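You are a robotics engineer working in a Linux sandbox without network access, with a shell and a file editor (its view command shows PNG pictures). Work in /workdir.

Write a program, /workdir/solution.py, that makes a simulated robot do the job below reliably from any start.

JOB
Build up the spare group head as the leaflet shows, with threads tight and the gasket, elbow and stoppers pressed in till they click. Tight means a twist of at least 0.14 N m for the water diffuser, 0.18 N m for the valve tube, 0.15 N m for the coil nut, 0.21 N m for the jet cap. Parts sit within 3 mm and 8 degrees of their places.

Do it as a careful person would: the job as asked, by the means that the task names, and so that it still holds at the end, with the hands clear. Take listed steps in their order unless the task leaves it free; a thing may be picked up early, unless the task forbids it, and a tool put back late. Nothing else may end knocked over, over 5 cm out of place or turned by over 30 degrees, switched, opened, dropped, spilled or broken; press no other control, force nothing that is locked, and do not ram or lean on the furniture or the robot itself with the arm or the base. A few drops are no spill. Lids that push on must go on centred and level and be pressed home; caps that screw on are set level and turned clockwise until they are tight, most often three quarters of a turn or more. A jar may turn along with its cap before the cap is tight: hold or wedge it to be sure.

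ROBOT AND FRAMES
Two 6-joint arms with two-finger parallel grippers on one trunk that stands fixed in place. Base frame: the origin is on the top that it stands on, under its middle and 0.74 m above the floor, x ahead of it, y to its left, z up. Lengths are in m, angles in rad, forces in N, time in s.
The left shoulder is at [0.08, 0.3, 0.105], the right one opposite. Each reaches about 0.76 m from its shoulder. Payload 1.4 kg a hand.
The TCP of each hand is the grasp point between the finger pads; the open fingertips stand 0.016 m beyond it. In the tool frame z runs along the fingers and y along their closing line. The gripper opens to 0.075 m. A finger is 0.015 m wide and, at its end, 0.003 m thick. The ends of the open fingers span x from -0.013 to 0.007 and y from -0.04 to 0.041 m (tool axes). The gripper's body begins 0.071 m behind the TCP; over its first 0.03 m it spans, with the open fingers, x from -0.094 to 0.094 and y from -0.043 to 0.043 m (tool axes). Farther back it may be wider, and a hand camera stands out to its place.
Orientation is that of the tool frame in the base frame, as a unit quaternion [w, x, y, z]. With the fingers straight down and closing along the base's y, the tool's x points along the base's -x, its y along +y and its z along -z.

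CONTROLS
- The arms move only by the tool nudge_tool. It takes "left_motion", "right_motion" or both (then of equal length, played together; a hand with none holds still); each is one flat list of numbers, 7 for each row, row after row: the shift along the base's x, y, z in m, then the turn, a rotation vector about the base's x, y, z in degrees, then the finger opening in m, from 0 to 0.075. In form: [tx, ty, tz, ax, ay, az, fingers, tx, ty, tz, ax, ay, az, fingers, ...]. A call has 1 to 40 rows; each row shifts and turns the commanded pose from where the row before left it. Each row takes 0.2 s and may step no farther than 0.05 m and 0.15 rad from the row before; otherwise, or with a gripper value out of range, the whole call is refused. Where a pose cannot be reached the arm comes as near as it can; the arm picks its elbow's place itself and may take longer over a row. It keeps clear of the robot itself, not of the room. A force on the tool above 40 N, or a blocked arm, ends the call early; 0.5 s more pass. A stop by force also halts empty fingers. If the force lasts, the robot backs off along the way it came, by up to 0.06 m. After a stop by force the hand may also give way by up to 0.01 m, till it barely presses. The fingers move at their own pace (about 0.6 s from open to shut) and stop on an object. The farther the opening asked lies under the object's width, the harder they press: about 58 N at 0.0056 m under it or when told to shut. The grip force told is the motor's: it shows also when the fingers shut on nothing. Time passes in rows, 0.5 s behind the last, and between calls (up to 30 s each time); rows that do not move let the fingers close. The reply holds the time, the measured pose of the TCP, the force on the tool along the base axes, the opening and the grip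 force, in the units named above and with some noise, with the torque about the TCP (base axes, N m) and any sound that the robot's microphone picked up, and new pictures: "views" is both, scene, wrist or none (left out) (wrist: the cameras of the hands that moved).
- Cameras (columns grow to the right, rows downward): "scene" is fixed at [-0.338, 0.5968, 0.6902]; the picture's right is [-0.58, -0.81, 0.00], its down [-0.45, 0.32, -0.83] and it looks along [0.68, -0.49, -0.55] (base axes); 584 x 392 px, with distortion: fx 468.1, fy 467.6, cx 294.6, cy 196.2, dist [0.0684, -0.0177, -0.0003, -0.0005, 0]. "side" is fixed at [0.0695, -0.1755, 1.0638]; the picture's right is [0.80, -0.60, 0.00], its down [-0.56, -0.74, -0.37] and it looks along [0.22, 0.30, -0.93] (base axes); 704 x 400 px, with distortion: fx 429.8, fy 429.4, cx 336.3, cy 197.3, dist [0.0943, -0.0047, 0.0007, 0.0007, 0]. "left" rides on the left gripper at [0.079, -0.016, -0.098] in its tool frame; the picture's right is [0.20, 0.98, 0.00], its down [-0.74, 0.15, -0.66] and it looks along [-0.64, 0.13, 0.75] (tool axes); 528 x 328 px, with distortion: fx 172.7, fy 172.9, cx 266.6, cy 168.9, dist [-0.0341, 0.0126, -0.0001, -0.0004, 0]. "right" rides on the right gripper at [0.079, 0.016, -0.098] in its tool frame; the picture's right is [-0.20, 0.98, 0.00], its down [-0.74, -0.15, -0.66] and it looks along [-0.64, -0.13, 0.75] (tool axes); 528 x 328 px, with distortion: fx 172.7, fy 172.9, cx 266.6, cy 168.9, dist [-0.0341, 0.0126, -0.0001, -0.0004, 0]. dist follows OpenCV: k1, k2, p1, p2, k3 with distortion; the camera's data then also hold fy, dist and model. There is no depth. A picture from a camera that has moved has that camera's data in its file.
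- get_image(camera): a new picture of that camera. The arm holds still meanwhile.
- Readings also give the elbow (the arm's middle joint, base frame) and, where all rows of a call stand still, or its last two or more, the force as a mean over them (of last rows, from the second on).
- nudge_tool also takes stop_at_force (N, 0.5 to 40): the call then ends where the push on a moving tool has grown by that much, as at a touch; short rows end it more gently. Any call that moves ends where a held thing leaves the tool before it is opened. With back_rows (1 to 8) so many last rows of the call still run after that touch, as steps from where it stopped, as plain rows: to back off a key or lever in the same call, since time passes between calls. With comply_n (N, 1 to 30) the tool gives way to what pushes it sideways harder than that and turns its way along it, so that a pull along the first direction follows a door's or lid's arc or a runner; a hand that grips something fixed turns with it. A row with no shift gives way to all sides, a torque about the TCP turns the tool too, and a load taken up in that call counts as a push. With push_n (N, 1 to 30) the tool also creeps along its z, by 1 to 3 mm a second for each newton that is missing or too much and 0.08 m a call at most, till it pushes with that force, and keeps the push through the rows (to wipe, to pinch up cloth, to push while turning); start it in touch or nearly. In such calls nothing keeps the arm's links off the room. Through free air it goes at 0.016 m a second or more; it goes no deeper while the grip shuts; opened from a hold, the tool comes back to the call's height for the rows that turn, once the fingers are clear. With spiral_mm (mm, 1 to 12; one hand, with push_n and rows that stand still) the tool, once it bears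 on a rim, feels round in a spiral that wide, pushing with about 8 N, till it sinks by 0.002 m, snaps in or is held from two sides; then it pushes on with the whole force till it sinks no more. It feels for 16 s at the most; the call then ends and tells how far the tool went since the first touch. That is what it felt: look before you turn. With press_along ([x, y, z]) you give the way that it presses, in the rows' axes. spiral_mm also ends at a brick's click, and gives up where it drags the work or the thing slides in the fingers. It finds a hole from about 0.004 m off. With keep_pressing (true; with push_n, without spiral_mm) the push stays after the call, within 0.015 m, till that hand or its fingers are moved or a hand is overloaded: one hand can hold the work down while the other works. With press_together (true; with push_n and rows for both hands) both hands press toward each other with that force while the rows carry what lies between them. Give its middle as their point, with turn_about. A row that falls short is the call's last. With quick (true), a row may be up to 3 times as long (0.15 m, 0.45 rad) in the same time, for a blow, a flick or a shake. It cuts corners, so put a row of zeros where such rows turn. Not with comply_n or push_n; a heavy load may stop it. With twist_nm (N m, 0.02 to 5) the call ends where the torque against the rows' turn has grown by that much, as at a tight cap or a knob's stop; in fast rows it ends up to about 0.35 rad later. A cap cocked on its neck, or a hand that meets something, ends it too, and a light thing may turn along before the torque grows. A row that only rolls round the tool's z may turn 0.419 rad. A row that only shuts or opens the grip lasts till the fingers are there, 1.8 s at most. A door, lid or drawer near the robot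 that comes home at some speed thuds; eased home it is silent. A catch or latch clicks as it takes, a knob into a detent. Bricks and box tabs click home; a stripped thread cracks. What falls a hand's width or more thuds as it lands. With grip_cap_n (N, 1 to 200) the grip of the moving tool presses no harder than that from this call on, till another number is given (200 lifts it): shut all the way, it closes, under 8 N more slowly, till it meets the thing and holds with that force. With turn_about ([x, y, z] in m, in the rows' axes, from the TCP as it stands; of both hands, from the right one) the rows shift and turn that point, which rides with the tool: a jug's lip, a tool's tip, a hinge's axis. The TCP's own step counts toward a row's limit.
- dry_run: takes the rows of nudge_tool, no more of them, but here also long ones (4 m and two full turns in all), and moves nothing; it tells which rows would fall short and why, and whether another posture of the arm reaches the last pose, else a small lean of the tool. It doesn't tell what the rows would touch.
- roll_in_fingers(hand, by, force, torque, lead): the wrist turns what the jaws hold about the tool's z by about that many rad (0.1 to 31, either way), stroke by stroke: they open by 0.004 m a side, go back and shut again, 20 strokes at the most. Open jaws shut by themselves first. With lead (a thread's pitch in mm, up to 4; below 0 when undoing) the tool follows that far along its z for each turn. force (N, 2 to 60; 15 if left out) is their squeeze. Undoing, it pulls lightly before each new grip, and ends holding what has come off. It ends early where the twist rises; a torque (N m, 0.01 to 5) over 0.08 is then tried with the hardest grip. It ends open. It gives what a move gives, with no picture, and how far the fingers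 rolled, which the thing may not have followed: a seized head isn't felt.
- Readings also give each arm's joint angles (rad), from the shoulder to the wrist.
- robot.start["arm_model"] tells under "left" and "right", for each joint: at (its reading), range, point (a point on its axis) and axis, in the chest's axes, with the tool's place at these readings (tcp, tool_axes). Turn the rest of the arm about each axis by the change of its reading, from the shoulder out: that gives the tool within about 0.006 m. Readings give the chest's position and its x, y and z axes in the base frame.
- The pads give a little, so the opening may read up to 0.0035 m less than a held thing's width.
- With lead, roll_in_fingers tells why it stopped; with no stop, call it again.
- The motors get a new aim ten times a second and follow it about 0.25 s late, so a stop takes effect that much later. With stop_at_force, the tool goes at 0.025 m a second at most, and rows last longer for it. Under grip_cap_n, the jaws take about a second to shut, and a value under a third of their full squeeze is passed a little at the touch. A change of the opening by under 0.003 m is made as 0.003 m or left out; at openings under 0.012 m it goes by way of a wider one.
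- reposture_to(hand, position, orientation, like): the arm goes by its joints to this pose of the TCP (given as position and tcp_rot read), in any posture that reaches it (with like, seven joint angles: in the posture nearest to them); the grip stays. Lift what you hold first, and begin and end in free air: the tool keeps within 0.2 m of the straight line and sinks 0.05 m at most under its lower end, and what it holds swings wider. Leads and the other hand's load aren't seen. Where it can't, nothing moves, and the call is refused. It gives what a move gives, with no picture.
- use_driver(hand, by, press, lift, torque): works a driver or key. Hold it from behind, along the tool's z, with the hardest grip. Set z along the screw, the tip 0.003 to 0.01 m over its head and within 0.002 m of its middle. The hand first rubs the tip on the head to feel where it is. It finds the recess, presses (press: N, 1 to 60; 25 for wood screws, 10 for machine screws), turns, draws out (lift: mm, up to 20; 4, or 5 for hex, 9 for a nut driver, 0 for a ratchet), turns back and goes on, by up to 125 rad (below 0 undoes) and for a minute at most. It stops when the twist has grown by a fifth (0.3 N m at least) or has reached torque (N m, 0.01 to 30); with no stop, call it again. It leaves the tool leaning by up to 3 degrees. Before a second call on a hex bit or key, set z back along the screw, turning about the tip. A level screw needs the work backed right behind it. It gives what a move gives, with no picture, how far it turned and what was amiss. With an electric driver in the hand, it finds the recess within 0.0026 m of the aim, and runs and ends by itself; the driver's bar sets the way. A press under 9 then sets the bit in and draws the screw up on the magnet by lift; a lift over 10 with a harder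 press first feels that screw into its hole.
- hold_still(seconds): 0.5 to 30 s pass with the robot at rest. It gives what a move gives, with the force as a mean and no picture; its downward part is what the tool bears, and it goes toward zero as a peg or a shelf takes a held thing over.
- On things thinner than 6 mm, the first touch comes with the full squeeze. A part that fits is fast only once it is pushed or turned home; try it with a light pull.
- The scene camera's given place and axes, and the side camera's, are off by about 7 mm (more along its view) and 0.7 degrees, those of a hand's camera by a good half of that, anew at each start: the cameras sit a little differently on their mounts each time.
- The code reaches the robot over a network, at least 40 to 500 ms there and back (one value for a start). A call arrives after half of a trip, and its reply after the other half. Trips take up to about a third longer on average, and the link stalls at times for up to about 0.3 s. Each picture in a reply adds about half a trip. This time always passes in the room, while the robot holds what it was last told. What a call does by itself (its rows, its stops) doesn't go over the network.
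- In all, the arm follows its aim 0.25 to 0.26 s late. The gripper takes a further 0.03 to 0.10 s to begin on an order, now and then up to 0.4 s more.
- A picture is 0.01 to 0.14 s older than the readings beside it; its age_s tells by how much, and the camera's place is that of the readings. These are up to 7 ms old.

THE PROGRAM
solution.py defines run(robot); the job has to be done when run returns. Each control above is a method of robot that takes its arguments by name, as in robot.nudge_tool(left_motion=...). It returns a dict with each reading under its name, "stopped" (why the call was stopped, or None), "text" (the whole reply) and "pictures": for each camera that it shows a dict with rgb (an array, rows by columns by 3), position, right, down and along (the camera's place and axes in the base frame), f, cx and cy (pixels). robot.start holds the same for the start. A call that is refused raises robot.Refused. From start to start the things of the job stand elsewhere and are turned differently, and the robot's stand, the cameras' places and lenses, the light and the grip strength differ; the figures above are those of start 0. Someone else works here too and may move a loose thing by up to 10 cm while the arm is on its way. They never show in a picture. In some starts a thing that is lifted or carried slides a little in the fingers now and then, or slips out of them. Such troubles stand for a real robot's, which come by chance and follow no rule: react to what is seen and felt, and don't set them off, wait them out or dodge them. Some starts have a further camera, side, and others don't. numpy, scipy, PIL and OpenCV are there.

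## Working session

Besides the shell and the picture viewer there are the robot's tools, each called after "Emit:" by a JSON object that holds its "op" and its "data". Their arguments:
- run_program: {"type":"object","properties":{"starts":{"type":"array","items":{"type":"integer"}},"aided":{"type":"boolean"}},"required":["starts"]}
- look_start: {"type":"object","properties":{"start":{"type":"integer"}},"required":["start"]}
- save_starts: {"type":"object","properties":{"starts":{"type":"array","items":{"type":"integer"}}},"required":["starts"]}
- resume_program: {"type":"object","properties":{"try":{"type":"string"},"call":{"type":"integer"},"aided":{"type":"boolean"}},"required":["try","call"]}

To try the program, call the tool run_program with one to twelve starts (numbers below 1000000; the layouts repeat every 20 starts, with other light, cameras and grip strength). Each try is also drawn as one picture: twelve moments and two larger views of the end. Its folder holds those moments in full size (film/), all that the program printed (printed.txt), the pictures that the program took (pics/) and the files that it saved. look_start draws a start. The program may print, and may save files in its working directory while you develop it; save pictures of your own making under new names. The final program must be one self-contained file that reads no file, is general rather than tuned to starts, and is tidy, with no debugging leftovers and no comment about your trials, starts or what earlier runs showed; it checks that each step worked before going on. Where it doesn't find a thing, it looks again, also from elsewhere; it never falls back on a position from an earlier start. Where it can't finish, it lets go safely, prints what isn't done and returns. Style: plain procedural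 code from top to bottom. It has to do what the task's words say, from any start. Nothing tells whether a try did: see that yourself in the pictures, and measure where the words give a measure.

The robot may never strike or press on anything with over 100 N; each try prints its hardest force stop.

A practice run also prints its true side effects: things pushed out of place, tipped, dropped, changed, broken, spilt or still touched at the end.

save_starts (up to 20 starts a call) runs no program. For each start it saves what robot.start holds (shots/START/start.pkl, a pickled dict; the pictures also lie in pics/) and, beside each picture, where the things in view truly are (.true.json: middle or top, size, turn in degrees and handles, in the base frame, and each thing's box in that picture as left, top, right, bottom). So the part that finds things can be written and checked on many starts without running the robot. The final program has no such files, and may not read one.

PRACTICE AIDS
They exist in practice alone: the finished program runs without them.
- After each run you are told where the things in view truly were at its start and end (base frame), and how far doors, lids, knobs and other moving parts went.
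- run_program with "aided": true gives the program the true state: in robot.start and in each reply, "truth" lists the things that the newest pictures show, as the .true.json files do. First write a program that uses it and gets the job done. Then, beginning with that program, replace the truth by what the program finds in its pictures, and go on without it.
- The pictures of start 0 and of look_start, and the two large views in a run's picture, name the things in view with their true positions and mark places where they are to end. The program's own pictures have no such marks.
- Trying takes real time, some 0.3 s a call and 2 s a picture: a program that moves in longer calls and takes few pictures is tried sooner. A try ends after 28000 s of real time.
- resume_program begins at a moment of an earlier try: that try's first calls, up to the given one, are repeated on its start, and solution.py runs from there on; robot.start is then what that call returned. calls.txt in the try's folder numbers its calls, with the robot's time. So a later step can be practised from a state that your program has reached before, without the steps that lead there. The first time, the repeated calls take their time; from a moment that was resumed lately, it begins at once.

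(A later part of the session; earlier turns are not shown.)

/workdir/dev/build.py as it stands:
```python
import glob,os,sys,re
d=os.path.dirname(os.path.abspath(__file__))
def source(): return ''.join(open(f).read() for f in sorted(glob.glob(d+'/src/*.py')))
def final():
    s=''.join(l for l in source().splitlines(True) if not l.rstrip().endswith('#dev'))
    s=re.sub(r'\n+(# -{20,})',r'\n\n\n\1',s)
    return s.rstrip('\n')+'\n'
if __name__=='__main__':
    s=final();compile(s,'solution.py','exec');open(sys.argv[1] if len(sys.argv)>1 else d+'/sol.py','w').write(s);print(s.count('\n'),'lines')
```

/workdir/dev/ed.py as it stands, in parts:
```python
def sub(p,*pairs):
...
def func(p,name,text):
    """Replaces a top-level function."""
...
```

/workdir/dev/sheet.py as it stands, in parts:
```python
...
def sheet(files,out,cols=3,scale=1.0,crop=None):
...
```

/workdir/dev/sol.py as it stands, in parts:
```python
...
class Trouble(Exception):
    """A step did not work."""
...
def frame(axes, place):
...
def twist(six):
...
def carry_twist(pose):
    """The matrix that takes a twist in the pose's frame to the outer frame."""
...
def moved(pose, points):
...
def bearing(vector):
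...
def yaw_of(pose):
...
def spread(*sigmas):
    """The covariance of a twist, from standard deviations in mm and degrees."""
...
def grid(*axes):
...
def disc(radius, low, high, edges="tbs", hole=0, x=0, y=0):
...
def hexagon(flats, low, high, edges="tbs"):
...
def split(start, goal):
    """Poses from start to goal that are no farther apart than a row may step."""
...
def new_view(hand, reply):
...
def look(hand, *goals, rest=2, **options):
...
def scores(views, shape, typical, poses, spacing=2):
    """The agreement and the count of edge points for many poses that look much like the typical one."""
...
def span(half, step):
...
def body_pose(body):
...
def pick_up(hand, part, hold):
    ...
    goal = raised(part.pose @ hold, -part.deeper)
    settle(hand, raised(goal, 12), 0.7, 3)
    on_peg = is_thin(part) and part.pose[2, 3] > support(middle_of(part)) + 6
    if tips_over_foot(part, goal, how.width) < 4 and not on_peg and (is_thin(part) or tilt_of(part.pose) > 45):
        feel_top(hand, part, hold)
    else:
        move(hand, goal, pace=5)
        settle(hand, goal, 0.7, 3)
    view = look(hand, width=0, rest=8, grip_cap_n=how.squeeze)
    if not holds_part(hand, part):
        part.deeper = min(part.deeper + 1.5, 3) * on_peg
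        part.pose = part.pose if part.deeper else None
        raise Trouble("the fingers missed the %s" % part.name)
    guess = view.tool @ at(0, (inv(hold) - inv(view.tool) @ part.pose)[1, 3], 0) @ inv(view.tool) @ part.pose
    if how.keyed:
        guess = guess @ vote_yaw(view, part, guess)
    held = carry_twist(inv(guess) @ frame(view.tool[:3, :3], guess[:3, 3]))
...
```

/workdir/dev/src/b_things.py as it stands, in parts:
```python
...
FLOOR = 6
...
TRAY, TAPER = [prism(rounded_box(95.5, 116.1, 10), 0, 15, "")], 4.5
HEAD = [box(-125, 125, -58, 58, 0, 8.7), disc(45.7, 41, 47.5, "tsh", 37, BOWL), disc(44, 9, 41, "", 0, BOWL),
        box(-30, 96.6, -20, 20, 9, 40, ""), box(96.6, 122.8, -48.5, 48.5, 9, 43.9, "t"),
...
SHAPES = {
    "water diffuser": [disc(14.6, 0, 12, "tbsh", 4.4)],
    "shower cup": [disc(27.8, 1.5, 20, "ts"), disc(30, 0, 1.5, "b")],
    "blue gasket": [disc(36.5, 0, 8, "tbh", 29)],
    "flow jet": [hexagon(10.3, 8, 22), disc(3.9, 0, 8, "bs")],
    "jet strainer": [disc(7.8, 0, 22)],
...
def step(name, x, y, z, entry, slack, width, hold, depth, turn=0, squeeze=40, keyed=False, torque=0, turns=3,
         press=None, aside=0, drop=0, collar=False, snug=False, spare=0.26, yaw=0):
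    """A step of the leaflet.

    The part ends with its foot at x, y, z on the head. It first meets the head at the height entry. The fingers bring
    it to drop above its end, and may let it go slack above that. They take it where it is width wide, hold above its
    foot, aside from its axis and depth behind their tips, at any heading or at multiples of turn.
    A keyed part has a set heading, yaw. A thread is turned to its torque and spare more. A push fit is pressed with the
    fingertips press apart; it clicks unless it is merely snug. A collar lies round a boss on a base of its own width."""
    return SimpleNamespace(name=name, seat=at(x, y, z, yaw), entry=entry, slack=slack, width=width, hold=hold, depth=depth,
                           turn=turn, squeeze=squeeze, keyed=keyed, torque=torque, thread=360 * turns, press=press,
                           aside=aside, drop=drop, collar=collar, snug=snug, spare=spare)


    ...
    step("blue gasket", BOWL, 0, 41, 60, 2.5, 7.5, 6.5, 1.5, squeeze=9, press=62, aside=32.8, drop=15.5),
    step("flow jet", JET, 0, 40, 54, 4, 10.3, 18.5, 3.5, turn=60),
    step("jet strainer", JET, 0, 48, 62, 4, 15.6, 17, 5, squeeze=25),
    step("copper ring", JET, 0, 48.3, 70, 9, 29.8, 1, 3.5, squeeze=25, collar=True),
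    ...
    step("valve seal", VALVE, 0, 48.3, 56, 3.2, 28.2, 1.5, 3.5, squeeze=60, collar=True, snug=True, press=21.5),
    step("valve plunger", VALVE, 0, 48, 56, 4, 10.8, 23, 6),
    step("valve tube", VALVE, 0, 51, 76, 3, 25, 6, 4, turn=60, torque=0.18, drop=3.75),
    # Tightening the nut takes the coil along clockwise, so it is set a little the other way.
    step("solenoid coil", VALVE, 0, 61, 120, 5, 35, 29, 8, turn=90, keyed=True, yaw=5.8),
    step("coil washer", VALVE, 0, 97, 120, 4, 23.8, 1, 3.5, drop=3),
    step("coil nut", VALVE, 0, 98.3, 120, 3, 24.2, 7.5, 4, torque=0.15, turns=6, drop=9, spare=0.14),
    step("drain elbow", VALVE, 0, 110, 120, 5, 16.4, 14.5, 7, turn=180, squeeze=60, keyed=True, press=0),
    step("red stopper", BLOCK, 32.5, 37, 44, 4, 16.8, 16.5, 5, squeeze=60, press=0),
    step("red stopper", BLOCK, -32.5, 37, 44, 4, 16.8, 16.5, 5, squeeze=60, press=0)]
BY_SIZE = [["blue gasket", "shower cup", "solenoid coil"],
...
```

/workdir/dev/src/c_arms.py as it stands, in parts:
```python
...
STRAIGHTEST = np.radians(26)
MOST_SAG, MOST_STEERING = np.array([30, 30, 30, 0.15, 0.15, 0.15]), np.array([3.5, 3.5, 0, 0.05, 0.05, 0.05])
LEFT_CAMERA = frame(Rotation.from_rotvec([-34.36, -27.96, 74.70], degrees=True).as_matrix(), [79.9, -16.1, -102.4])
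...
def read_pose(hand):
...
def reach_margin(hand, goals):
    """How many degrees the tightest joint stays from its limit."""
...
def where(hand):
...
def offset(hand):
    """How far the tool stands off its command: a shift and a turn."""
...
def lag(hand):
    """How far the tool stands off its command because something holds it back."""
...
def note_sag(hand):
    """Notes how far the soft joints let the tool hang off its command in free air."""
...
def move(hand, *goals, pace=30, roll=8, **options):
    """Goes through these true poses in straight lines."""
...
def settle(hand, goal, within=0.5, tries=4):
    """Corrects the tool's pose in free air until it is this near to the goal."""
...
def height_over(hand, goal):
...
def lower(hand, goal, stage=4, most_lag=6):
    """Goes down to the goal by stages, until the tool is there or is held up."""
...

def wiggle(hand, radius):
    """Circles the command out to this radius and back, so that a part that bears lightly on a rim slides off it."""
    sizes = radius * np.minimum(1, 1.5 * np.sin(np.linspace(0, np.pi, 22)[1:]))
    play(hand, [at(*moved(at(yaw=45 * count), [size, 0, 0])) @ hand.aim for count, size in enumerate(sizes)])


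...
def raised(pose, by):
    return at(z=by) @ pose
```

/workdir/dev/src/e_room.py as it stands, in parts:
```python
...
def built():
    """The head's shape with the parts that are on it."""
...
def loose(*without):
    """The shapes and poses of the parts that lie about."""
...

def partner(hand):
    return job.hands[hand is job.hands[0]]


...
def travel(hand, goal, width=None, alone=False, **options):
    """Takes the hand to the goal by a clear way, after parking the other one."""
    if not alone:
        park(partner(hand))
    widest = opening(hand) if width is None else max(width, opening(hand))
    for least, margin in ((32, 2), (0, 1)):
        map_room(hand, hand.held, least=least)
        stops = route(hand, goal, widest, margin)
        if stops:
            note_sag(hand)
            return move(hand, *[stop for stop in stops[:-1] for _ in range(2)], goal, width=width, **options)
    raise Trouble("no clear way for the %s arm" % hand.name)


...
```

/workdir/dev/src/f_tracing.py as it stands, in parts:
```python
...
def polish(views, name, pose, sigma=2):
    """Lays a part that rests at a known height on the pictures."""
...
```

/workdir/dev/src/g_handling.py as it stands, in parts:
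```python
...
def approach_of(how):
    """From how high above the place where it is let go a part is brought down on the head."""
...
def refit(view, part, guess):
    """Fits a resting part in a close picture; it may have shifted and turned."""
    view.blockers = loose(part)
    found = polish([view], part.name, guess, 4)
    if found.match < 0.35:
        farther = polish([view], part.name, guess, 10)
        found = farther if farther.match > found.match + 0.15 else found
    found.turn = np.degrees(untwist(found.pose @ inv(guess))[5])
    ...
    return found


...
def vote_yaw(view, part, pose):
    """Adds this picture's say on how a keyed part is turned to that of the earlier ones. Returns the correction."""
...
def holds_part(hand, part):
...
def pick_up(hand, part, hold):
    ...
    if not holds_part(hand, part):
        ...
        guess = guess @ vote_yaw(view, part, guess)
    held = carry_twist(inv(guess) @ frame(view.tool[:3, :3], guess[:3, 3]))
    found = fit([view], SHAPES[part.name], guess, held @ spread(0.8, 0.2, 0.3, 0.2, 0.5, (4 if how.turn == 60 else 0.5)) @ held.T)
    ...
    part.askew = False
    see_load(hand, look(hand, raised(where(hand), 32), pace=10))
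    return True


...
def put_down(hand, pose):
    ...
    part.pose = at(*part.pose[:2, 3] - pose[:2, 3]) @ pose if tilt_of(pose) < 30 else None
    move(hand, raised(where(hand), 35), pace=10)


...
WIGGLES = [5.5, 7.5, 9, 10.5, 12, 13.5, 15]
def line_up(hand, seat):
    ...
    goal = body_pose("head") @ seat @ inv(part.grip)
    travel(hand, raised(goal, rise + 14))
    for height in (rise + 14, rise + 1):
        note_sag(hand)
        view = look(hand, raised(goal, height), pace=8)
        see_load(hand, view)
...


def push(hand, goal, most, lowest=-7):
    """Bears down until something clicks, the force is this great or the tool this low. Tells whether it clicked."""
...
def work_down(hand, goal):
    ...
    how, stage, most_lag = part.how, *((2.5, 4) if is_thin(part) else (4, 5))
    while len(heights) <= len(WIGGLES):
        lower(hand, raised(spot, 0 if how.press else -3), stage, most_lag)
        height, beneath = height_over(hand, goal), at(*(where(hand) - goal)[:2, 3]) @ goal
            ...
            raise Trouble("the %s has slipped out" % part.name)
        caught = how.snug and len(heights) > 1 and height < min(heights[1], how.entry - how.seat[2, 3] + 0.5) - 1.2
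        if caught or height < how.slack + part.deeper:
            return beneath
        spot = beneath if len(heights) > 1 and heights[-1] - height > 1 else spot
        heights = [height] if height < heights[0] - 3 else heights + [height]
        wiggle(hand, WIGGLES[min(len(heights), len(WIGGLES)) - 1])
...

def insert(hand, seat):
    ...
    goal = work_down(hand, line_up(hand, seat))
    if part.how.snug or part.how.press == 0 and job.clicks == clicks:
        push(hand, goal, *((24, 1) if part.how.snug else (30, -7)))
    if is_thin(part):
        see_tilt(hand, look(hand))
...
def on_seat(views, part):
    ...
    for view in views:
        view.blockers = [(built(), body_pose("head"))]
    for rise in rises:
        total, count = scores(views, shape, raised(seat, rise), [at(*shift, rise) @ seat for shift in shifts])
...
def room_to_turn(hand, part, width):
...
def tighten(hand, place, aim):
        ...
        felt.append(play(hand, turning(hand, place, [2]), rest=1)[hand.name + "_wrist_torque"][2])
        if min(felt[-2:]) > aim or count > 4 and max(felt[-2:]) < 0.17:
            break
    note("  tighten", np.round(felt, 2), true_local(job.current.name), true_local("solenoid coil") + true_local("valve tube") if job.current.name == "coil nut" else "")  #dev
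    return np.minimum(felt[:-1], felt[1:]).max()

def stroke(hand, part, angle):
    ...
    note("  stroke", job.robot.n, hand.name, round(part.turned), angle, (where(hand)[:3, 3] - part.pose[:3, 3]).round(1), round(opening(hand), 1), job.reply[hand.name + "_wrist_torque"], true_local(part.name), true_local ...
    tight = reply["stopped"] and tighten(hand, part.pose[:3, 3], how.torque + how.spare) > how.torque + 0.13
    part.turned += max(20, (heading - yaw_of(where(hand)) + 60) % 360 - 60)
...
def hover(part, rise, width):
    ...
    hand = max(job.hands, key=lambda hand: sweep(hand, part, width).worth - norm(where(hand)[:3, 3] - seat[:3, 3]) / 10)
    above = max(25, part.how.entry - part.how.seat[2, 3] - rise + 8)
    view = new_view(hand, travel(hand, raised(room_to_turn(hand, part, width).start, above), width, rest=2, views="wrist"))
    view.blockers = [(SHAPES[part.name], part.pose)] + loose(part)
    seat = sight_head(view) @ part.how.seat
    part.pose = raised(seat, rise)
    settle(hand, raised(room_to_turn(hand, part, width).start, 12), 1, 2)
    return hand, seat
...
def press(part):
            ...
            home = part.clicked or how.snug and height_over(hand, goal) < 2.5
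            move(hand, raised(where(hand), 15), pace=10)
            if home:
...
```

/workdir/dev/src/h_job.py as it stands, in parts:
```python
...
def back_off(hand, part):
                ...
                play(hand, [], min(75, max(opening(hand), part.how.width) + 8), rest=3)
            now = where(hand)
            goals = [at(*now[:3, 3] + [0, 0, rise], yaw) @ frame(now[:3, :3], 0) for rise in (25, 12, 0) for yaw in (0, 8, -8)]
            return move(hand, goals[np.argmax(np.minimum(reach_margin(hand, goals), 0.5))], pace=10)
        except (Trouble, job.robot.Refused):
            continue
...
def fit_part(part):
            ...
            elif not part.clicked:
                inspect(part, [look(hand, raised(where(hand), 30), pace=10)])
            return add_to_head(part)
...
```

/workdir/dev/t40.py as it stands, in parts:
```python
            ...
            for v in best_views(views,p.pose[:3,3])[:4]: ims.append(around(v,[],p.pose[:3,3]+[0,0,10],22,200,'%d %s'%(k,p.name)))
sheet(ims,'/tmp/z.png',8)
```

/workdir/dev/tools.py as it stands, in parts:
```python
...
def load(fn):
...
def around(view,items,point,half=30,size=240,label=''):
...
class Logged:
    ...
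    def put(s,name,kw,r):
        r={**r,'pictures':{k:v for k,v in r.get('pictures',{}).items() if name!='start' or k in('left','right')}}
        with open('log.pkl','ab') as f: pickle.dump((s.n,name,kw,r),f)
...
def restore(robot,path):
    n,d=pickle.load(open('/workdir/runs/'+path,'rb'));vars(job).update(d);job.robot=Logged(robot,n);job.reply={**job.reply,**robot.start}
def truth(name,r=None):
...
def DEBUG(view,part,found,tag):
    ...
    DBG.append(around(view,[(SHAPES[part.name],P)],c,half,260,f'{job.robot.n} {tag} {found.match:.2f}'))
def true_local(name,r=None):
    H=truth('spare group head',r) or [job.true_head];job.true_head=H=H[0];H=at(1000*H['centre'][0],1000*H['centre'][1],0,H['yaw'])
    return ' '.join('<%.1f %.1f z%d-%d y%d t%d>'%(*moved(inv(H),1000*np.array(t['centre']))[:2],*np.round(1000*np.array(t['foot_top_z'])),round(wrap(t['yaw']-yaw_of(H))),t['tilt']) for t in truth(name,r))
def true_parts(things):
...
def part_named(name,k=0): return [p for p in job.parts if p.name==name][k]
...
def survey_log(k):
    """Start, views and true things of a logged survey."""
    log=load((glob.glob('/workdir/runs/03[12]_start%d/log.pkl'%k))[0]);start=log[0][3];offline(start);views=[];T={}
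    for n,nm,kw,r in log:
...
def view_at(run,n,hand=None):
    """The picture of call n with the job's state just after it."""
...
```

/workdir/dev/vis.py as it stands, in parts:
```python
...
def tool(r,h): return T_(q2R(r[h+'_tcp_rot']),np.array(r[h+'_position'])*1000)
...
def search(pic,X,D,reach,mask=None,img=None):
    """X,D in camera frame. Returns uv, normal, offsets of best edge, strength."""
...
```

```bash
cd /workdir/dev; cat ed.py; cp -r src src_old6; python - <<'E'
from ed import *
sub('b_things.py',
'''press=None, aside=0, drop=0, collar=False, snug=False, spare=0.26, yaw=0):''','''press=None, aside=0, drop=0, collar=False, snug=False, spare=0.26, yaw=0, jiggle=0):''',
'''    it to drop above its end, and may let it go slack above that. They take it where it is width wide, hold above its
    foot, aside from its axis and depth behind their tips, at any heading or at multiples of turn.
''','''    it to drop above its end, and may let it go slack above that, or jiggle higher still if jiggling does not lower it.
    They take it where it is width wide, hold above its foot, aside from its axis and depth behind their tips, at any
    heading or at multiples of turn.
''',
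'''snug=snug, spare=spare)''','''snug=snug, spare=spare, jiggle=jiggle)''',
'''JET, 0, 40, 54, 4, 10.3, 18.5, 3.5, turn=60)''','''JET, 0, 40, 54, 1.7, 10.3, 18.5, 3.5, turn=60, jiggle=2.8)''',
'''JET, 0, 48, 62, 4, 15.6, 17, 5, squeeze=25)''','''JET, 0, 48, 62, 2.3, 15.6, 17, 5, squeeze=25, jiggle=1.7)''',
'''VALVE, 0, 48, 56, 4, 10.8, 23, 6)''','''VALVE, 0, 48, 56, 2, 10.8, 23, 6, jiggle=2.5)''',
'''keyed=True, yaw=5.8)''','''keyed=True, yaw=6.1)''',
'''drop=9, spare=0.14)''','''drop=9, spare=0.1)''',
'''BLOCK, 32.5, 37, 44, 4, 16.8, 16.5, 5, squeeze=60, press=0)''','''BLOCK, 32.5, 37, 44, 3.8, 16.8, 16.5, 5, squeeze=60, press=0, jiggle=1.7)''',
'''BLOCK, -32.5, 37, 44, 4, 16.8, 16.5, 5, squeeze=60, press=0)''','''BLOCK, -32.5, 37, 44, 3.8, 16.8, 16.5, 5, squeeze=60, press=0, jiggle=1.7)''',
'''HEAD = [box(-125''','''RIM = [box(-95, 95, y - 1, y + 1, FLOOR, 14, "") for y in (-114.5, 114.5)] + [
    box(x - 1, x + 1, -115, 115, FLOOR, 14, "") for x in (-94, 94)]
HEAD = [box(-125''')
sub('c_arms.py',
'''np.array([30, 30, 30, 0.15, 0.15, 0.15])''','''np.array([15, 15, 14, 0.05, 0.05, 0.05])''',
'''def wiggle(hand''','''def ease_down(hand, goal):
    """Lowers the tool through free air, and counts what it then lags behind as the joints' friction."""
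    lower(hand, goal, 4, 11)
    if height_over(hand, goal) < 0.7:
        hand.sag[2] += max(0, lag(hand)[2] - 2)


def wiggle(hand''',
'''    return at(z=by) @ pose
''','''    return at(z=by) @ pose


def in_reach(hand, pose):
    """The pose, with the fingers leaning away from the arm's base and turned as little as brings it within reach."""
    pivot = at(*pose[:3, 3], bearing(pose[:2, 3] - hand.base))
    poses = [pivot @ twist(np.radians([0, 0, 0, 0, -lean, turn])) @ inv(pivot) @ pose
             for lean, turn in grid(range(0, 21, 2), [0, 5, -5])]
    return poses[np.argmax(np.minimum(reach_margin(hand, poses), 2.5))]


def lift(hand, by, **options):
    return move(hand, in_reach(hand, raised(where(hand), by)), pace=10, **options)
''')
sub('e_room.py',
'''            return move(hand, *[stop for stop in stops[:-1] for _ in range(2)], goal, width=width, **options)
''','''            reply = move(hand, *[stop for stop in stops[:-1] for _ in range(2)], goal, width=width, **options)
            if (np.abs(offset(hand)) > MOST_SAG).any():
                hand.aim, hand.sag = read_pose(hand), np.zeros(6)
            return reply
''',
'''def partner(hand):''','''def rims():
    return [(RIM, body_pose(body)) for body in ("left tray", "right tray")]


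def partner(hand):''')
sub('f_tracing.py','''        view.blockers = [(built(), body_pose("head"))]
    return views''','''        view.blockers = [(built(), body_pose("head"))] + rims()
    return views''')
sub('g_handling.py',
'''    view.blockers = loose(part)
    found = polish([view], part.name, guess, 4)''','''    view.blockers = loose(part) + rims()
    found = polish([view], part.name, guess, 4)''',
'''    held = carry_twist(inv(guess)''','''    guess = best_shift(view, part, guess, span(5, 0.5))
    held = carry_twist(inv(guess)''',
'''    see_load(hand, look(hand, raised(where(hand), 32), pace=10))''','''    see_load(hand, new_view(hand, lift(hand, 32, rest=2, views="wrist")))''',
'''    move(hand, raised(where(hand), 35), pace=10)''','''    lift(hand, 35)''',
'''            move(hand, raised(where(hand), 15), pace=10)''','''            lift(hand, 15)''',
'''travel(hand, raised(room_to_turn(hand, part, width).start, above), width, rest=2, views="wrist"))''',
'''travel(hand, goal, width, rest=2, views="wrist"))''',
'''    above = max(25, part.how.entry - part.how.seat[2, 3] - rise + 8)
''','''    above = max(25, part.how.entry - part.how.seat[2, 3] - rise + 8)
    goal = in_reach(hand, raised(room_to_turn(hand, part, width).start, above))
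''',
'''settle(hand, raised(room_to_turn(hand, part, width).start, 12), 1, 2)''','''settle(hand, in_reach(hand, raised(room_to_turn(hand, part, width).start, 12)), 1, 2)''',
'''    travel(hand, raised(goal, rise + 14))
    for height in (rise + 14, rise + 1):
        note_sag(hand)
        view = look(hand, raised(goal, height), pace=8)''','''    travel(hand, in_reach(hand, raised(goal, rise + 14)))
    for height in (rise + 14, rise + 1):
        note_sag(hand)
        view = look(hand, in_reach(hand, raised(goal, height)), pace=8)''',
'''    while len(heights) <= len(WIGGLES):
''','''    entry = approach_of(how) - 3
    ease_down(hand, raised(goal, entry + 3))
    while len(heights) <= len(WIGGLES):
''',
'''        caught = how.snug and len(heights) > 1 and height < min(heights[1], how.entry - how.seat[2, 3] + 0.5) - 1.2
        if caught or height < how.slack + part.deeper:
            return beneath
        spot = beneath if len(heights) > 1 and heights[-1] - height > 1 else spot
''','''        caught = how.snug and len(heights) > 1 and height < min(heights[1], entry + 0.5) - 1.2
        if caught or height < how.slack + part.deeper + how.jiggle * (len(heights) > 2):
            return beneath
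        spot = beneath if len(heights) > 1 and height < min(heights[-1] - 1, entry + 1) else spot
''',
'''    if part.how.snug or part.how.press == 0 and job.clicks == clicks:
        push(hand, goal, *((24, 1) if part.how.snug else (30, -7)))
''','''    if part.how.snug:
        push(hand, goal, 24, 1)
    elif part.how.press == 0 and job.clicks == clicks and not push(hand, goal, 33) and height_over(hand, goal) > 2.5:
        raise Trouble("the %s does not go in" % part.name)
''',
'''        if min(felt[-2:]) > aim or count > 4''','''        if sum(felt[-3:]) / 3 > aim or count > 4''',
'''    return np.minimum(felt[:-1], felt[1:]).max()''','''    return np.convolve(felt, np.ones(3) / 3).max()''',
'''how.torque + how.spare) > how.torque + 0.13''','''how.torque + how.spare) > how.torque + min(how.spare, 0.13)''')
func('g_handling.py','see_load','''def best_shift(view, part, pose, aheads, slides=()):
    """The pose of a gripped part, shifted along the pads or down them if the picture clearly shows it there."""
    ahead = at(yaw=yaw_of(view.tool))[:3, 0]
    shifts = [way * ahead for way in np.r_[0, aheads]] + [[0, 0, -slide] for slide in slides]
    total, count = scores([view], SHAPES[part.name], pose, [at(*shift) @ pose for shift in shifts])
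    merits = total / (count + 10)
    DEBUG(view, part, SimpleNamespace(pose=pose, match=merits[0], count=count[0]), "%s %s:%.2f" % ("held" if len(slides) else "shut", np.round([np.dot(shifts[merits.argmax()], ahead), shifts[merits.argmax()][2]], 1), merits.max()))  #dev
    return at(*shifts[merits.argmax()]) @ pose if merits.max() > max(0.25, merits[0] + 0.1) else pose


def see_load(hand, view):
    """Checks that the part is still in the fingers, and follows it if it sits otherwise in them than believed."""
    part = hand.held
    if not holds_part(hand, part):
        raise Trouble("the %s has slipped out" % part.name)
    pose = best_shift(view, part, view.tool @ part.grip, np.arange(-1.5, 3.6, 0.5), np.arange(2, 12, 0.5))
    part.grip = inv(view.tool) @ (pose @ vote_yaw(view, part, pose) if part.how.keyed else pose)
''')
sub('h_job.py',
'''            now = where(hand)
            goals = [at(*now[:3, 3] + [0, 0, rise], yaw) @ frame(now[:3, :3], 0) for rise in (25, 12, 0) for yaw in (0, 8, -8)]
            return move(hand, goals[np.argmax(np.minimum(reach_margin(hand, goals), 0.5))], pace=10)
''','''            return lift(hand, 25)
''',
'''[look(hand, raised(where(hand), 30), pace=10)]''','''[new_view(hand, lift(hand, 30, rest=2, views="wrist"))]''')
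sub('../tools.py','''def true_local(name,r=None):
''','''def true_local(name,r=None):
    if not truth(name,r): return ''
''') if False else None
s=open('tools.py').read().replace("def true_local(name,r=None):\n","def true_local(name,r=None):\n    if not truth(name,r): return ''\n");open('tools.py','w').write(s)
E
grep -n "def lift\|lift" src/g_handling.py | head -20
```

```text
def sub(p,*pairs):
    p='/workdir/dev/src/'+p;s=open(p).read()
    for a,b in zip(pairs[::2],pairs[1::2]):
        assert s.count(a)==1,(p,a,s.count(a));s=s.replace(a,b)
    open(p,'w').write(s)
def func(p,name,text):
    """Replaces a top-level function."""
    import re
    p='/workdir/dev/src/'+p;s=open(p).read();m=re.search(r'^def %s\(.*?(?=\n\n\n|\n*\Z)'%name,s,re.S|re.M);assert m,name
    open(p,'w').write(s[:m.start()]+text.strip('\n')+s[m.end():])
29:def grips(part, lean, lift):
38:    return np.array([posture([0, 0, how.hold], heading, lean) @ at(0, aside, how.depth - TIP - lift)
54:        for lift in (0, 1.5, 3, 4.5):
55:            holds = grips(part, lean, lift)
56:            cost = pick_strain(hand, part, part.pose @ holds) + 2 * lift
226:    see_load(hand, new_view(hand, lift(hand, 32, rest=2, views="wrist")))
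279:    lift(hand, 35)
532:            lift(hand, 15)
```

```bash
cd /workdir/dev; sed -i 's/def lift(hand/def withdraw(hand/; s/\blift(hand, /withdraw(hand, /' src/*.py; cat > t46.py <<'E'
from tools import *
import tools
ims=[]
for run in sys.argv[1:]:
    log=load('/workdir/runs/'+run+'/log.pkl');out=[]
    for n,nm,kw,r in log:
        if 'grip_cap_n' in kw and r['pictures']:
            v=view_at(run,n);part=v.hand.held
            if part is None: continue
            v.blockers=loose(part)+rims();pose=v.tool@part.grip
            ahead=at(yaw=yaw_of(v.tool))[:3,0];w=np.r_[0,span(5,.5)]
            t,c=scores([v],SHAPES[part.name],pose,[at(*k*ahead)@pose for k in w]);m=t/(c+10)
            trig=m.max()>max(.25,m[0]+.1)
            out.append('%s %.2f %+.1f:%.2f%s'%(part.name.split()[-1],m[0],w[m.argmax()],m.max(),' !!!' if trig else ''))
            if trig or m[0]<.2: ims.append(around(v,[(SHAPES[part.name],pose),(SHAPES[part.name],at(*w[m.argmax()]*ahead)@pose)],pose[:3,3],32,260,'%s %d %+.1f'%(run[-2:],n,w[m.argmax()])))
    print(run,' | '.join(out))
if ims: sheet(ims,'/tmp/z.png',min(6,len(ims)))
E
python t46.py 045_start6 045_start10 045_start11 045_start12 045_start13 045_start14
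```

```text
045_start6 diffuser 0.54 +0.0:0.54 | cup 0.43 +0.0:0.43 | gasket 0.73 +0.0:0.73 | jet 0.02 -3.0:0.11 | strainer 0.40 +0.5:0.40 | strainer 0.40 +0.0:0.40 | ring 0.45 +0.5:0.46 | cap 0.33 +0.0:0.33 | seal 0.51 +0.0:0.51 | plunger 0.26 -0.5:0.27 | tube 0.41 +0.0:0.41 | coil 0.63 +0.0:0.63 | washer 0.56 +0.0:0.56 | nut 0.48 -0.5:0.48 | elbow 0.31 +0.0:0.31 | stopper 0.37 +0.0:0.37 | stopper 0.46 +0.0:0.46 | stopper 0.41 +0.0:0.41
045_start10 diffuser 0.49 +0.0:0.49 | cup 0.44 +0.0:0.44 | gasket 0.75 +0.0:0.75 | jet 0.28 +0.5:0.28 | strainer 0.57 +0.0:0.57 | ring 0.43 +0.0:0.43 | cap 0.37 +0.0:0.37 | seal 0.51 +0.0:0.51 | plunger 0.44 +0.0:0.44 | tube 0.41 +0.0:0.41 | coil 0.61 +0.0:0.61 | washer 0.55 +0.0:0.55 | nut 0.43 -0.5:0.43 | elbow 0.35 +0.0:0.35 | stopper 0.40 +0.0:0.40 | stopper 0.38 -0.5:0.39
045_start11 diffuser 0.49 +0.0:0.49 | cup 0.46 +0.0:0.46 | cup 0.45 +0.0:0.45 | gasket 0.74 +0.0:0.74 | jet 0.34 +0.0:0.34 | strainer 0.47 +0.0:0.47 | ring 0.47 +0.0:0.47 | cap 0.41 +0.0:0.41 | seal 0.58 +0.0:0.58 | plunger 0.18 -2.0:0.26 | tube 0.53 +0.0:0.53 | coil 0.67 +0.0:0.67 | washer 0.59 +0.0:0.59 | nut 0.55 +0.0:0.55 | elbow 0.34 +0.0:0.34 | stopper 0.36 +0.5:0.36 | stopper 0.34 +0.0:0.34
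045_start12 diffuser 0.45 +0.0:0.45 | cup 0.43 +0.0:0.43 | gasket 0.73 +0.0:0.73 | jet 0.33 +0.0:0.33 | strainer 0.38 +0.0:0.38 | ring 0.41 +1.0:0.44 | cap 0.46 +0.0:0.46 | seal 0.59 +0.0:0.59 | plunger 0.25 +3.5:0.28 | tube 0.41 +0.0:0.41 | coil 0.66 +0.0:0.66 | washer 0.51 +0.0:0.51 | nut 0.43 +0.0:0.43 | elbow 0.38 +0.0:0.38 | stopper 0.33 +0.0:0.33 | stopper 0.36 +0.5:0.37
045_start13 diffuser 0.44 +0.0:0.44 | cup 0.44 +0.0:0.44 | gasket 0.70 +0.0:0.70 | jet 0.21 +1.5:0.22 | strainer 0.38 +0.5:0.41 | ring 0.38 +0.0:0.38 | cap 0.28 +0.0:0.28 | seal 0.48 +0.0:0.48 | plunger 0.39 -0.5:0.40 | tube 0.41 +0.0:0.41 | coil 0.56 +0.0:0.56 | washer 0.41 +0.0:0.41 | nut 0.44 +0.0:0.44 | elbow 0.28 +0.0:0.28 | stopper 0.38 -1.0:0.42 | stopper 0.32 -1.0:0.36
045_start14 diffuser 0.56 +0.0:0.56 | cup 0.43 +0.0:0.43 | gasket 0.71 +0.0:0.71 | jet 0.27 +0.0:0.27 | strainer 0.31 +0.0:0.31 | ring 0.45 +0.5:0.45 | cap 0.32 +0.0:0.32 | seal 0.54 +0.0:0.54 | plunger 0.44 +0.0:0.44 | tube 0.42 +0.0:0.42 | coil 0.58 +0.0:0.58 | washer 0.56 +0.0:0.56 | nut 0.44 +0.0:0.44 | elbow 0.33 +0.0:0.33 | stopper 0.34 -1.0:0.38 | stopper 0.40 +0.0:0.40
```

```bash
cd /workdir/dev; awk '/^STEP flow jet/,/^DONE flow jet/' ../runs/045_start6/notes.txt | grep -v "  low [0-9]" | cut -c1-170; cat > t47.py <<'E'
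from tools import *
run=sys.argv[1];a,b=int(sys.argv[2]),int(sys.argv[3]);name=sys.argv[4];ims=[]
for n,nm,kw,r in load('/workdir/runs/'+run+'/log.pkl'):
    if a<=n<=b and r['pictures']:
        v=view_at(run,n);p=v.hand.held or part_named(name);P=v.tool@p.grip if v.hand.held else p.pose
        if P is None: P=at(*p.last)
        ims+=[around(v,[],moved(P,[0,0,10]),22,300,str(n)),around(v,[(SHAPES[name],P)],moved(P,[0,0,10]),22,300)]
sheet(ims,'/tmp/z.png',6)
E
python t47.py 045_start6 195 212 "flow jet"
```

```text
STEP flow jet 194 clock 341.8 16:56:55
   obs head m0.47 n677 [0.5 0.4 0.4 0.1 0.4 0. ] chi 3
   obs left tray m0.45 n94 [-0.4  1.  -0.4 -0.3  0.5 -0.2] chi 4
   obs head m0.45 n597 [-1.1  0.9  0.4  0.5  0.5 -0.1] chi 3
   obs left tray m0.54 n158 [-0.6 -1.7 -1.3 -0.3  0.5 -0. ] chi 4
  candidate [377.  60.   5.] 0.28 <-154.4 -410.0 z0-22 y-106 t0>
   obs head m0.43 n625 [-1.9  0.7  0.1  0.6  0.6 -0.4] chi 7
   obs left tray m0.51 n160 [-0.2 -1.1 -1.  -0.2  0.4  0. ] chi 3
  candidate [373.  98.   5.] 0.20 <-154.4 -410.0 z0-22 y-106 t0>
   obs head m0.43 n622 [-0.3  1.1  0.4  0.5  0.5 -0. ] chi 4
   obs left tray m0.56 n161 [ 0.2 -1.1 -1.1 -0.2  0.3 -0. ] chi 2
  candidate [377. 125.   5.] 0.25 <-154.4 -410.0 z0-22 y-106 t0>
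   obs head m0.44 n424 [ 0.3  0.   0.2 -0.1  0.2  0.1] chi 1
   obs left tray m0.79 n95 [ 1.3  0.5  0.9  0.2 -0.1  0.1] chi 2
   obs right tray m0.72 n152 [-0.4  0.7  0.   0.   0.4  0.1] chi 1
   obs head m0.33 n302 [ 0.4 -0.5 -1.   0.2  0.1  0. ] chi 1
   obs left tray m0.74 n151 [1.3 1.4 0.1 0.5 0.4 0. ] chi 6
  candidate [273. 206.  11.] 0.31 <-154.4 -410.0 z0-22 y-106 t0>
   obs head m0.44 n391 [ 0.1  0.5  0.4  0.1  0.1 -0.2] chi 0
   obs right tray m0.77 n168 [ 0.3  1.3  0.1 -0.2  0.6  0.2] chi 5
  candidate [ 237. -234.   11.] 0.41 <-154.4 -410.0 z0-22 y-106 t0>
   obs head m0.35 n247 [ 0.6 -0.4 -0.6  0.2  0.4  0.4] chi 3
   obs left tray m0.79 n157 [ 0.8  0.6  0.5  0.4  0.5 -0.4] chi 5
  candidate [270. 248.  11.] 0.25 <-154.4 -410.0 z0-22 y-106 t0>
   obs head m0.41 n447 [ 0.7  0.1  0.3  0.1 -0.1 -0.4] chi 1
   obs left tray m0.46 n108 [-1.2  1.7 -0.3 -0.2  0.6  0. ] chi 5
   obs right tray m0.55 n116 [-2.  -0.1 -1.7 -0.4  0.7  0.2] chi 4
   obs right tray m0.77 n120 [-0.9  0.  -1.5 -0.4  0.5  0.2] chi 3
  candidate [ 192. -417.    0.] 0.57 <-154.4 -410.0 z0-22 y-106 t0>
  found flow jet [ 192. -417.   11.] tilt 0 merit 0.57
 plan 255 right cost 1.6 lean 0 direct
   obs right tray m0.78 n129 [-1.3 -0.7 -0.6 -0.2  0.4  0.1] chi 2
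  pick m0.17 n66 err [-5.3 -2.3  0.3] yaw 115 tilt 0.0/0
  gripped 261 10.3 38.1 [-0.  -0.  -0.1]
  low m0.04 n36 err [-4.3 -2.7  0.4] yaw 117 tilt 0.1/3
  held [ 0.  -3.5]:0.36 m0.19 n36 err [-3.8 -2.3  0.4] yaw 117 tilt 0.3/3
  held [-0.5 -0. ]:0.27 m0.26 n40 err [-6.6  4.7 -0.3] yaw 117 tilt 0.2/2
   obs head m0.46 n893 [ 1.2 -0.3  5.   0.7  0.6 -0.1] chi 21
  held [-0.5 -0. ]:0.10 m0.09 n40 err [-8.1  4.9 -2. ] yaw 117 tilt 1.1/2
   obs head m0.47 n924 [-0.1 -0.2  3.   0.6  0.7 -0.1] chi 12
  over 269 <65.4 -3.0 z60-82 y93 t1>
  held up 274 [-0.5  0.8  3.4] lag 6.4 <65.7 -2.1 z48-70 y94 t1>
  open 276 <61.6 2.1 z43-70 y94 t44>
   obs head m0.46 n892 [-0.9  1.3  2.   0.6  0.6  0.3] chi 7
  hue [0.73]
  insp 2 m0.11 n0 err [-4.4  2.5 -3. ] yaw 117 tilt 0.0/44
  inspect [0.1  0.09 0.1  0.1  0.11 0.1  0.09 0.09 0.09 0.09 0.09 0.09 0.08 0.07] <61.6 2.1 z43-70 y94 t44>
   obs head m0.46 n725 [-0.4 -1.6  0.3 -0.8  0.2 -0.1] chi 4
   obs head m0.43 n459 [-0.6 -2.  -0.  -0.7  0.2  0.1] chi 3
  hue [0.56]
  insp -2 m0.14 n0 err [-4.4  2.6 -7. ] yaw 117 tilt 0.0/44
  insp -2 m0.14 n0 err [-4.4  2.6 -7. ] yaw 117 tilt 0.0/44
  inspect [0.14 0.12 0.13 0.12 0.12 0.1  0.08 0.06 0.05 0.05 0.05 0.05 0.04 0.03] <61.6 2.1 z43-70 y94 t44>
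  elsewhere [(array([378., -83.,   5.]), np.float64(0.32)), (array([377., -77.,   5.]), np.float64(0.3))]
DONE flow jet <61.6 2.1 z43-70 y94 t44>
```

View /tmp/z.png

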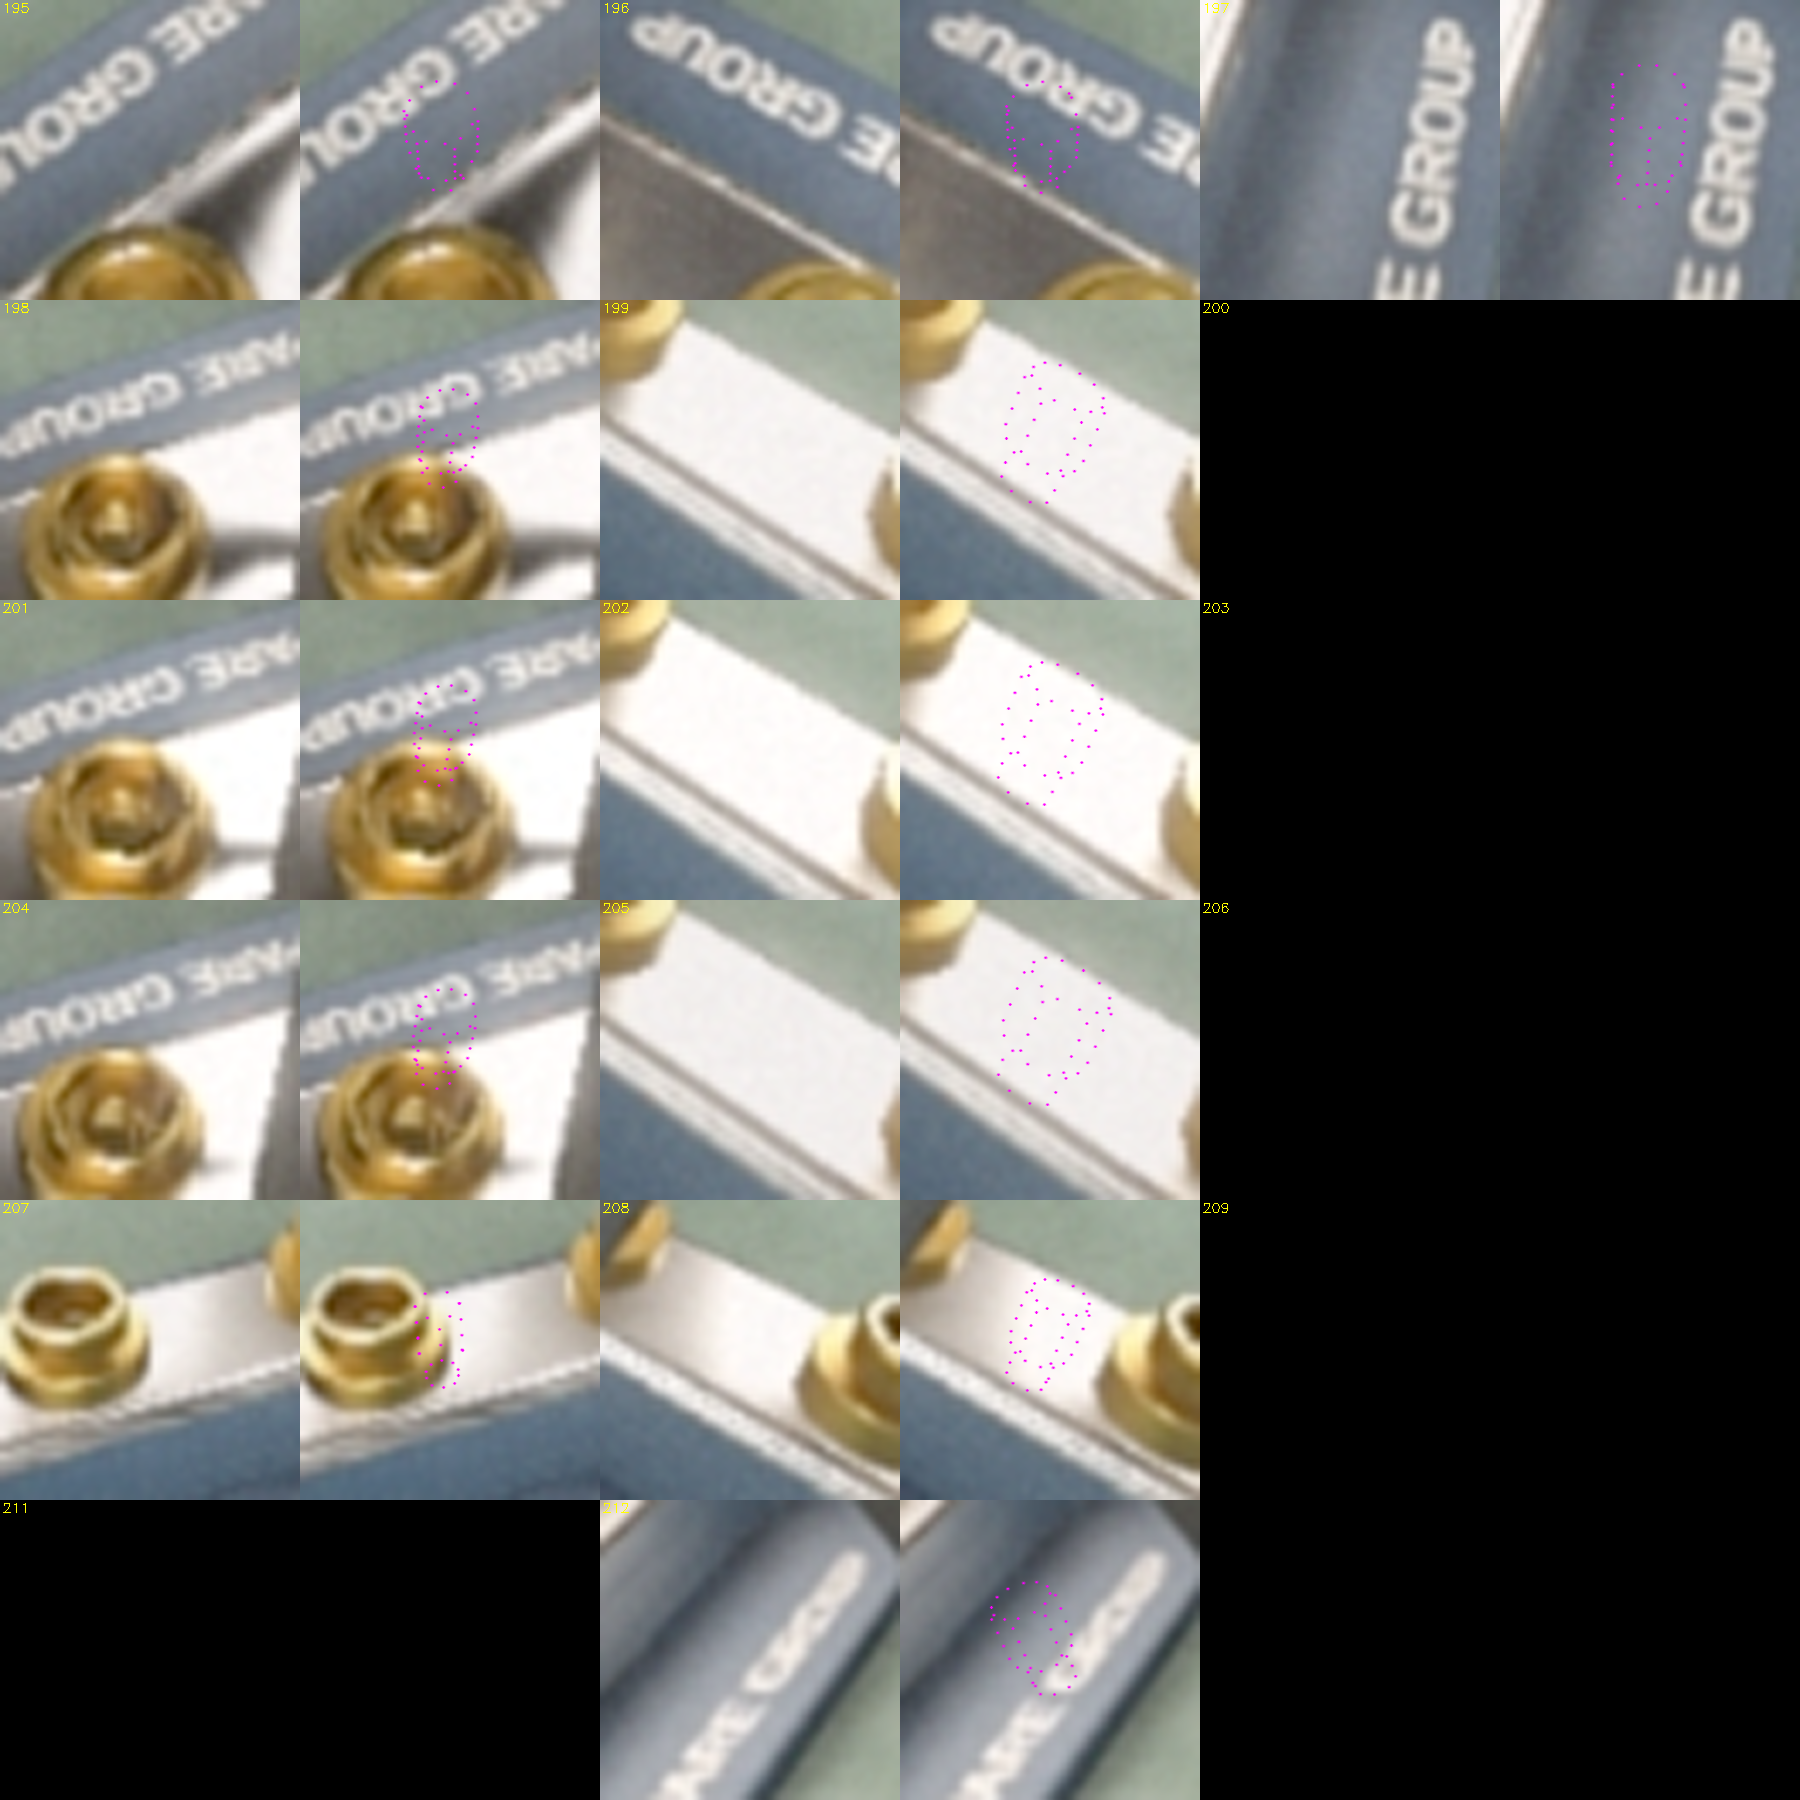

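```bash
cd /workdir/dev; python t47.py 045_start6 256 266 "flow jet"
```

```text
(no output)
```

View /tmp/z.png

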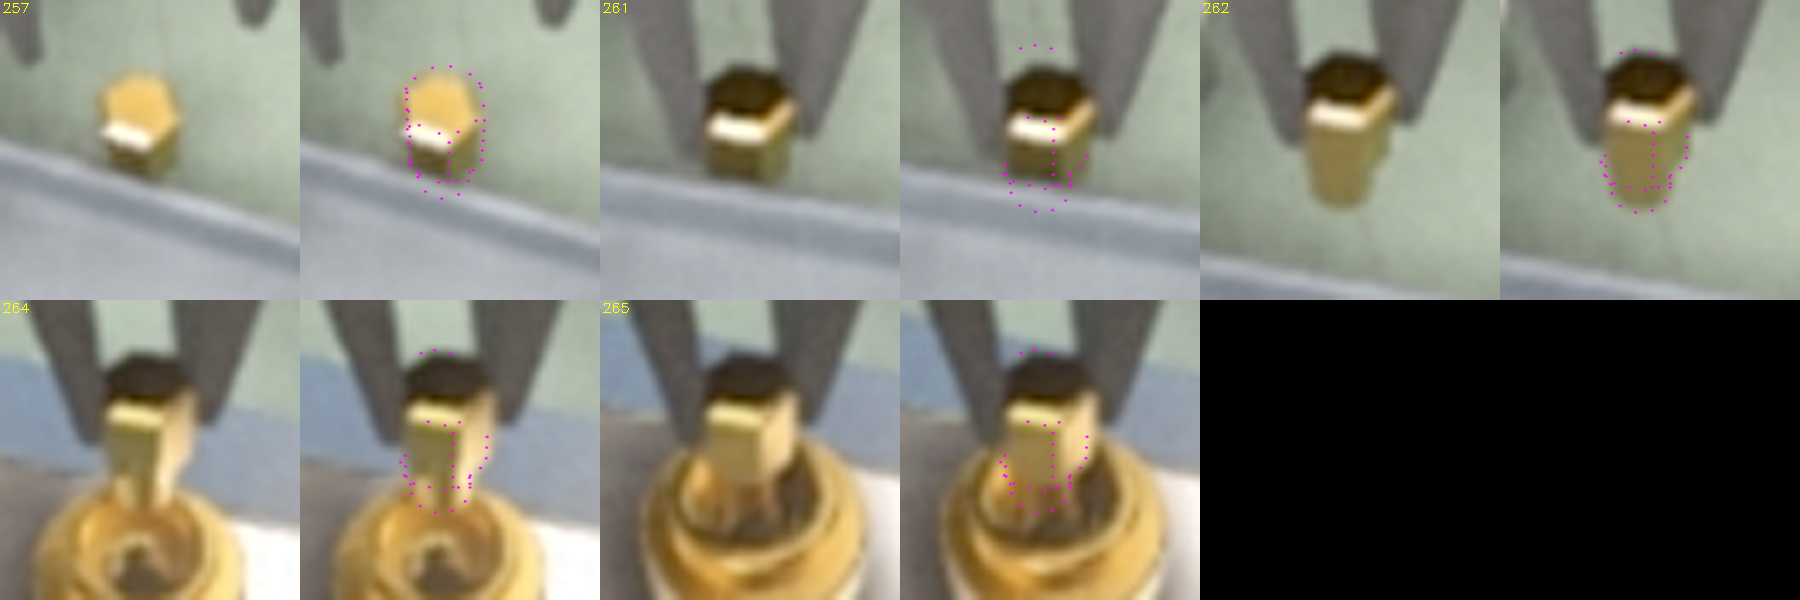

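```bash
cd /workdir/dev; python - <<'E'
from ed import *
sub('g_handling.py','''    guess = best_shift(view, part, guess, span(5, 0.5))
''','',
'''    see_load(hand, new_view(hand, withdraw(hand, 32, rest=2, views="wrist")))
''','''    view = new_view(hand, withdraw(hand, 32, rest=2, views="wrist"))
    if found.match < 0.2:
        part.grip = inv(view.tool) @ best_shift(view, part, view.tool @ part.grip, span(5, 0.5))
    see_load(hand, view)
''')
E
cat > t48.py <<'E'
from tools import *
import re
V=[]
for f in sorted(glob.glob('/workdir/runs/045_start*')+glob.glob('/workdir/runs/038_start*')):
    run=f.split('/')[-1];txt=open(f+'/notes.txt').read()
    a=int(re.search(r'STEP flow jet (\d+)',txt)[1]);b=int(re.search(r'STEP jet strainer (\d+)',txt)[1]);k=0;prev=None
    for n,nm,kw,r in load(f+'/log.pkl'):
        if a<n<=b and r['pictures']:
            v=view_at(run,n);p=v.hand.held
            if p is not None and k<3:
                if k==0 and prev and prev[1] is not None: V.append((run,'pick',*prev))
                V.append((run,'held',v,v.tool@p.grip));k+=1
            elif k==0: prev=(v,part_named('flow jet').pose)
pickle.dump(V,open('/tmp/jets.pkl','wb'));print(len(V))
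E
python t48.py; cat > t49.py <<'E'
from tools import *
V=pickle.load(open('/tmp/jets.pkl','rb'))
def test(shape):
    out=[]
    for run,k,v,P in V:
        v.blockers=[]
        if run=='045_start6': continue
        f=max((fit([v],shape,P@at(*s),spread(1,1,.3,.3,.3,3)) for s in grid([-1,1],[-1,1])),key=lambda f:f.match);out.append((f.match,f.total))
    return np.mean(out,0).round(3)
print('old',test(SHAPES['flow jet']))
for h in(20,20.7,21.3):
  for top in(7.5,8.3,9.2):
    print(h,top,test([hexagon(10.3,8,h),disc(3.9,0,8,'bs'),hexagon(top,h,22,'t')]))
E
python t49.py
```

```text
48
old [ 0.29 16.55]
20 7.5 [ 0.33 20.23]
20 8.3 [ 0.33 20.28]
20 9.2 [ 0.31 19.02]
20.7 7.5 [ 0.33 20.87]
20.7 8.3 [ 0.33 21.36]
20.7 9.2 [ 0.31 19.64]
21.3 7.5 [ 0.32 20.41]
21.3 8.3 [ 0.33 21.4 ]
21.3 9.2 [ 0.32 21.21]
```

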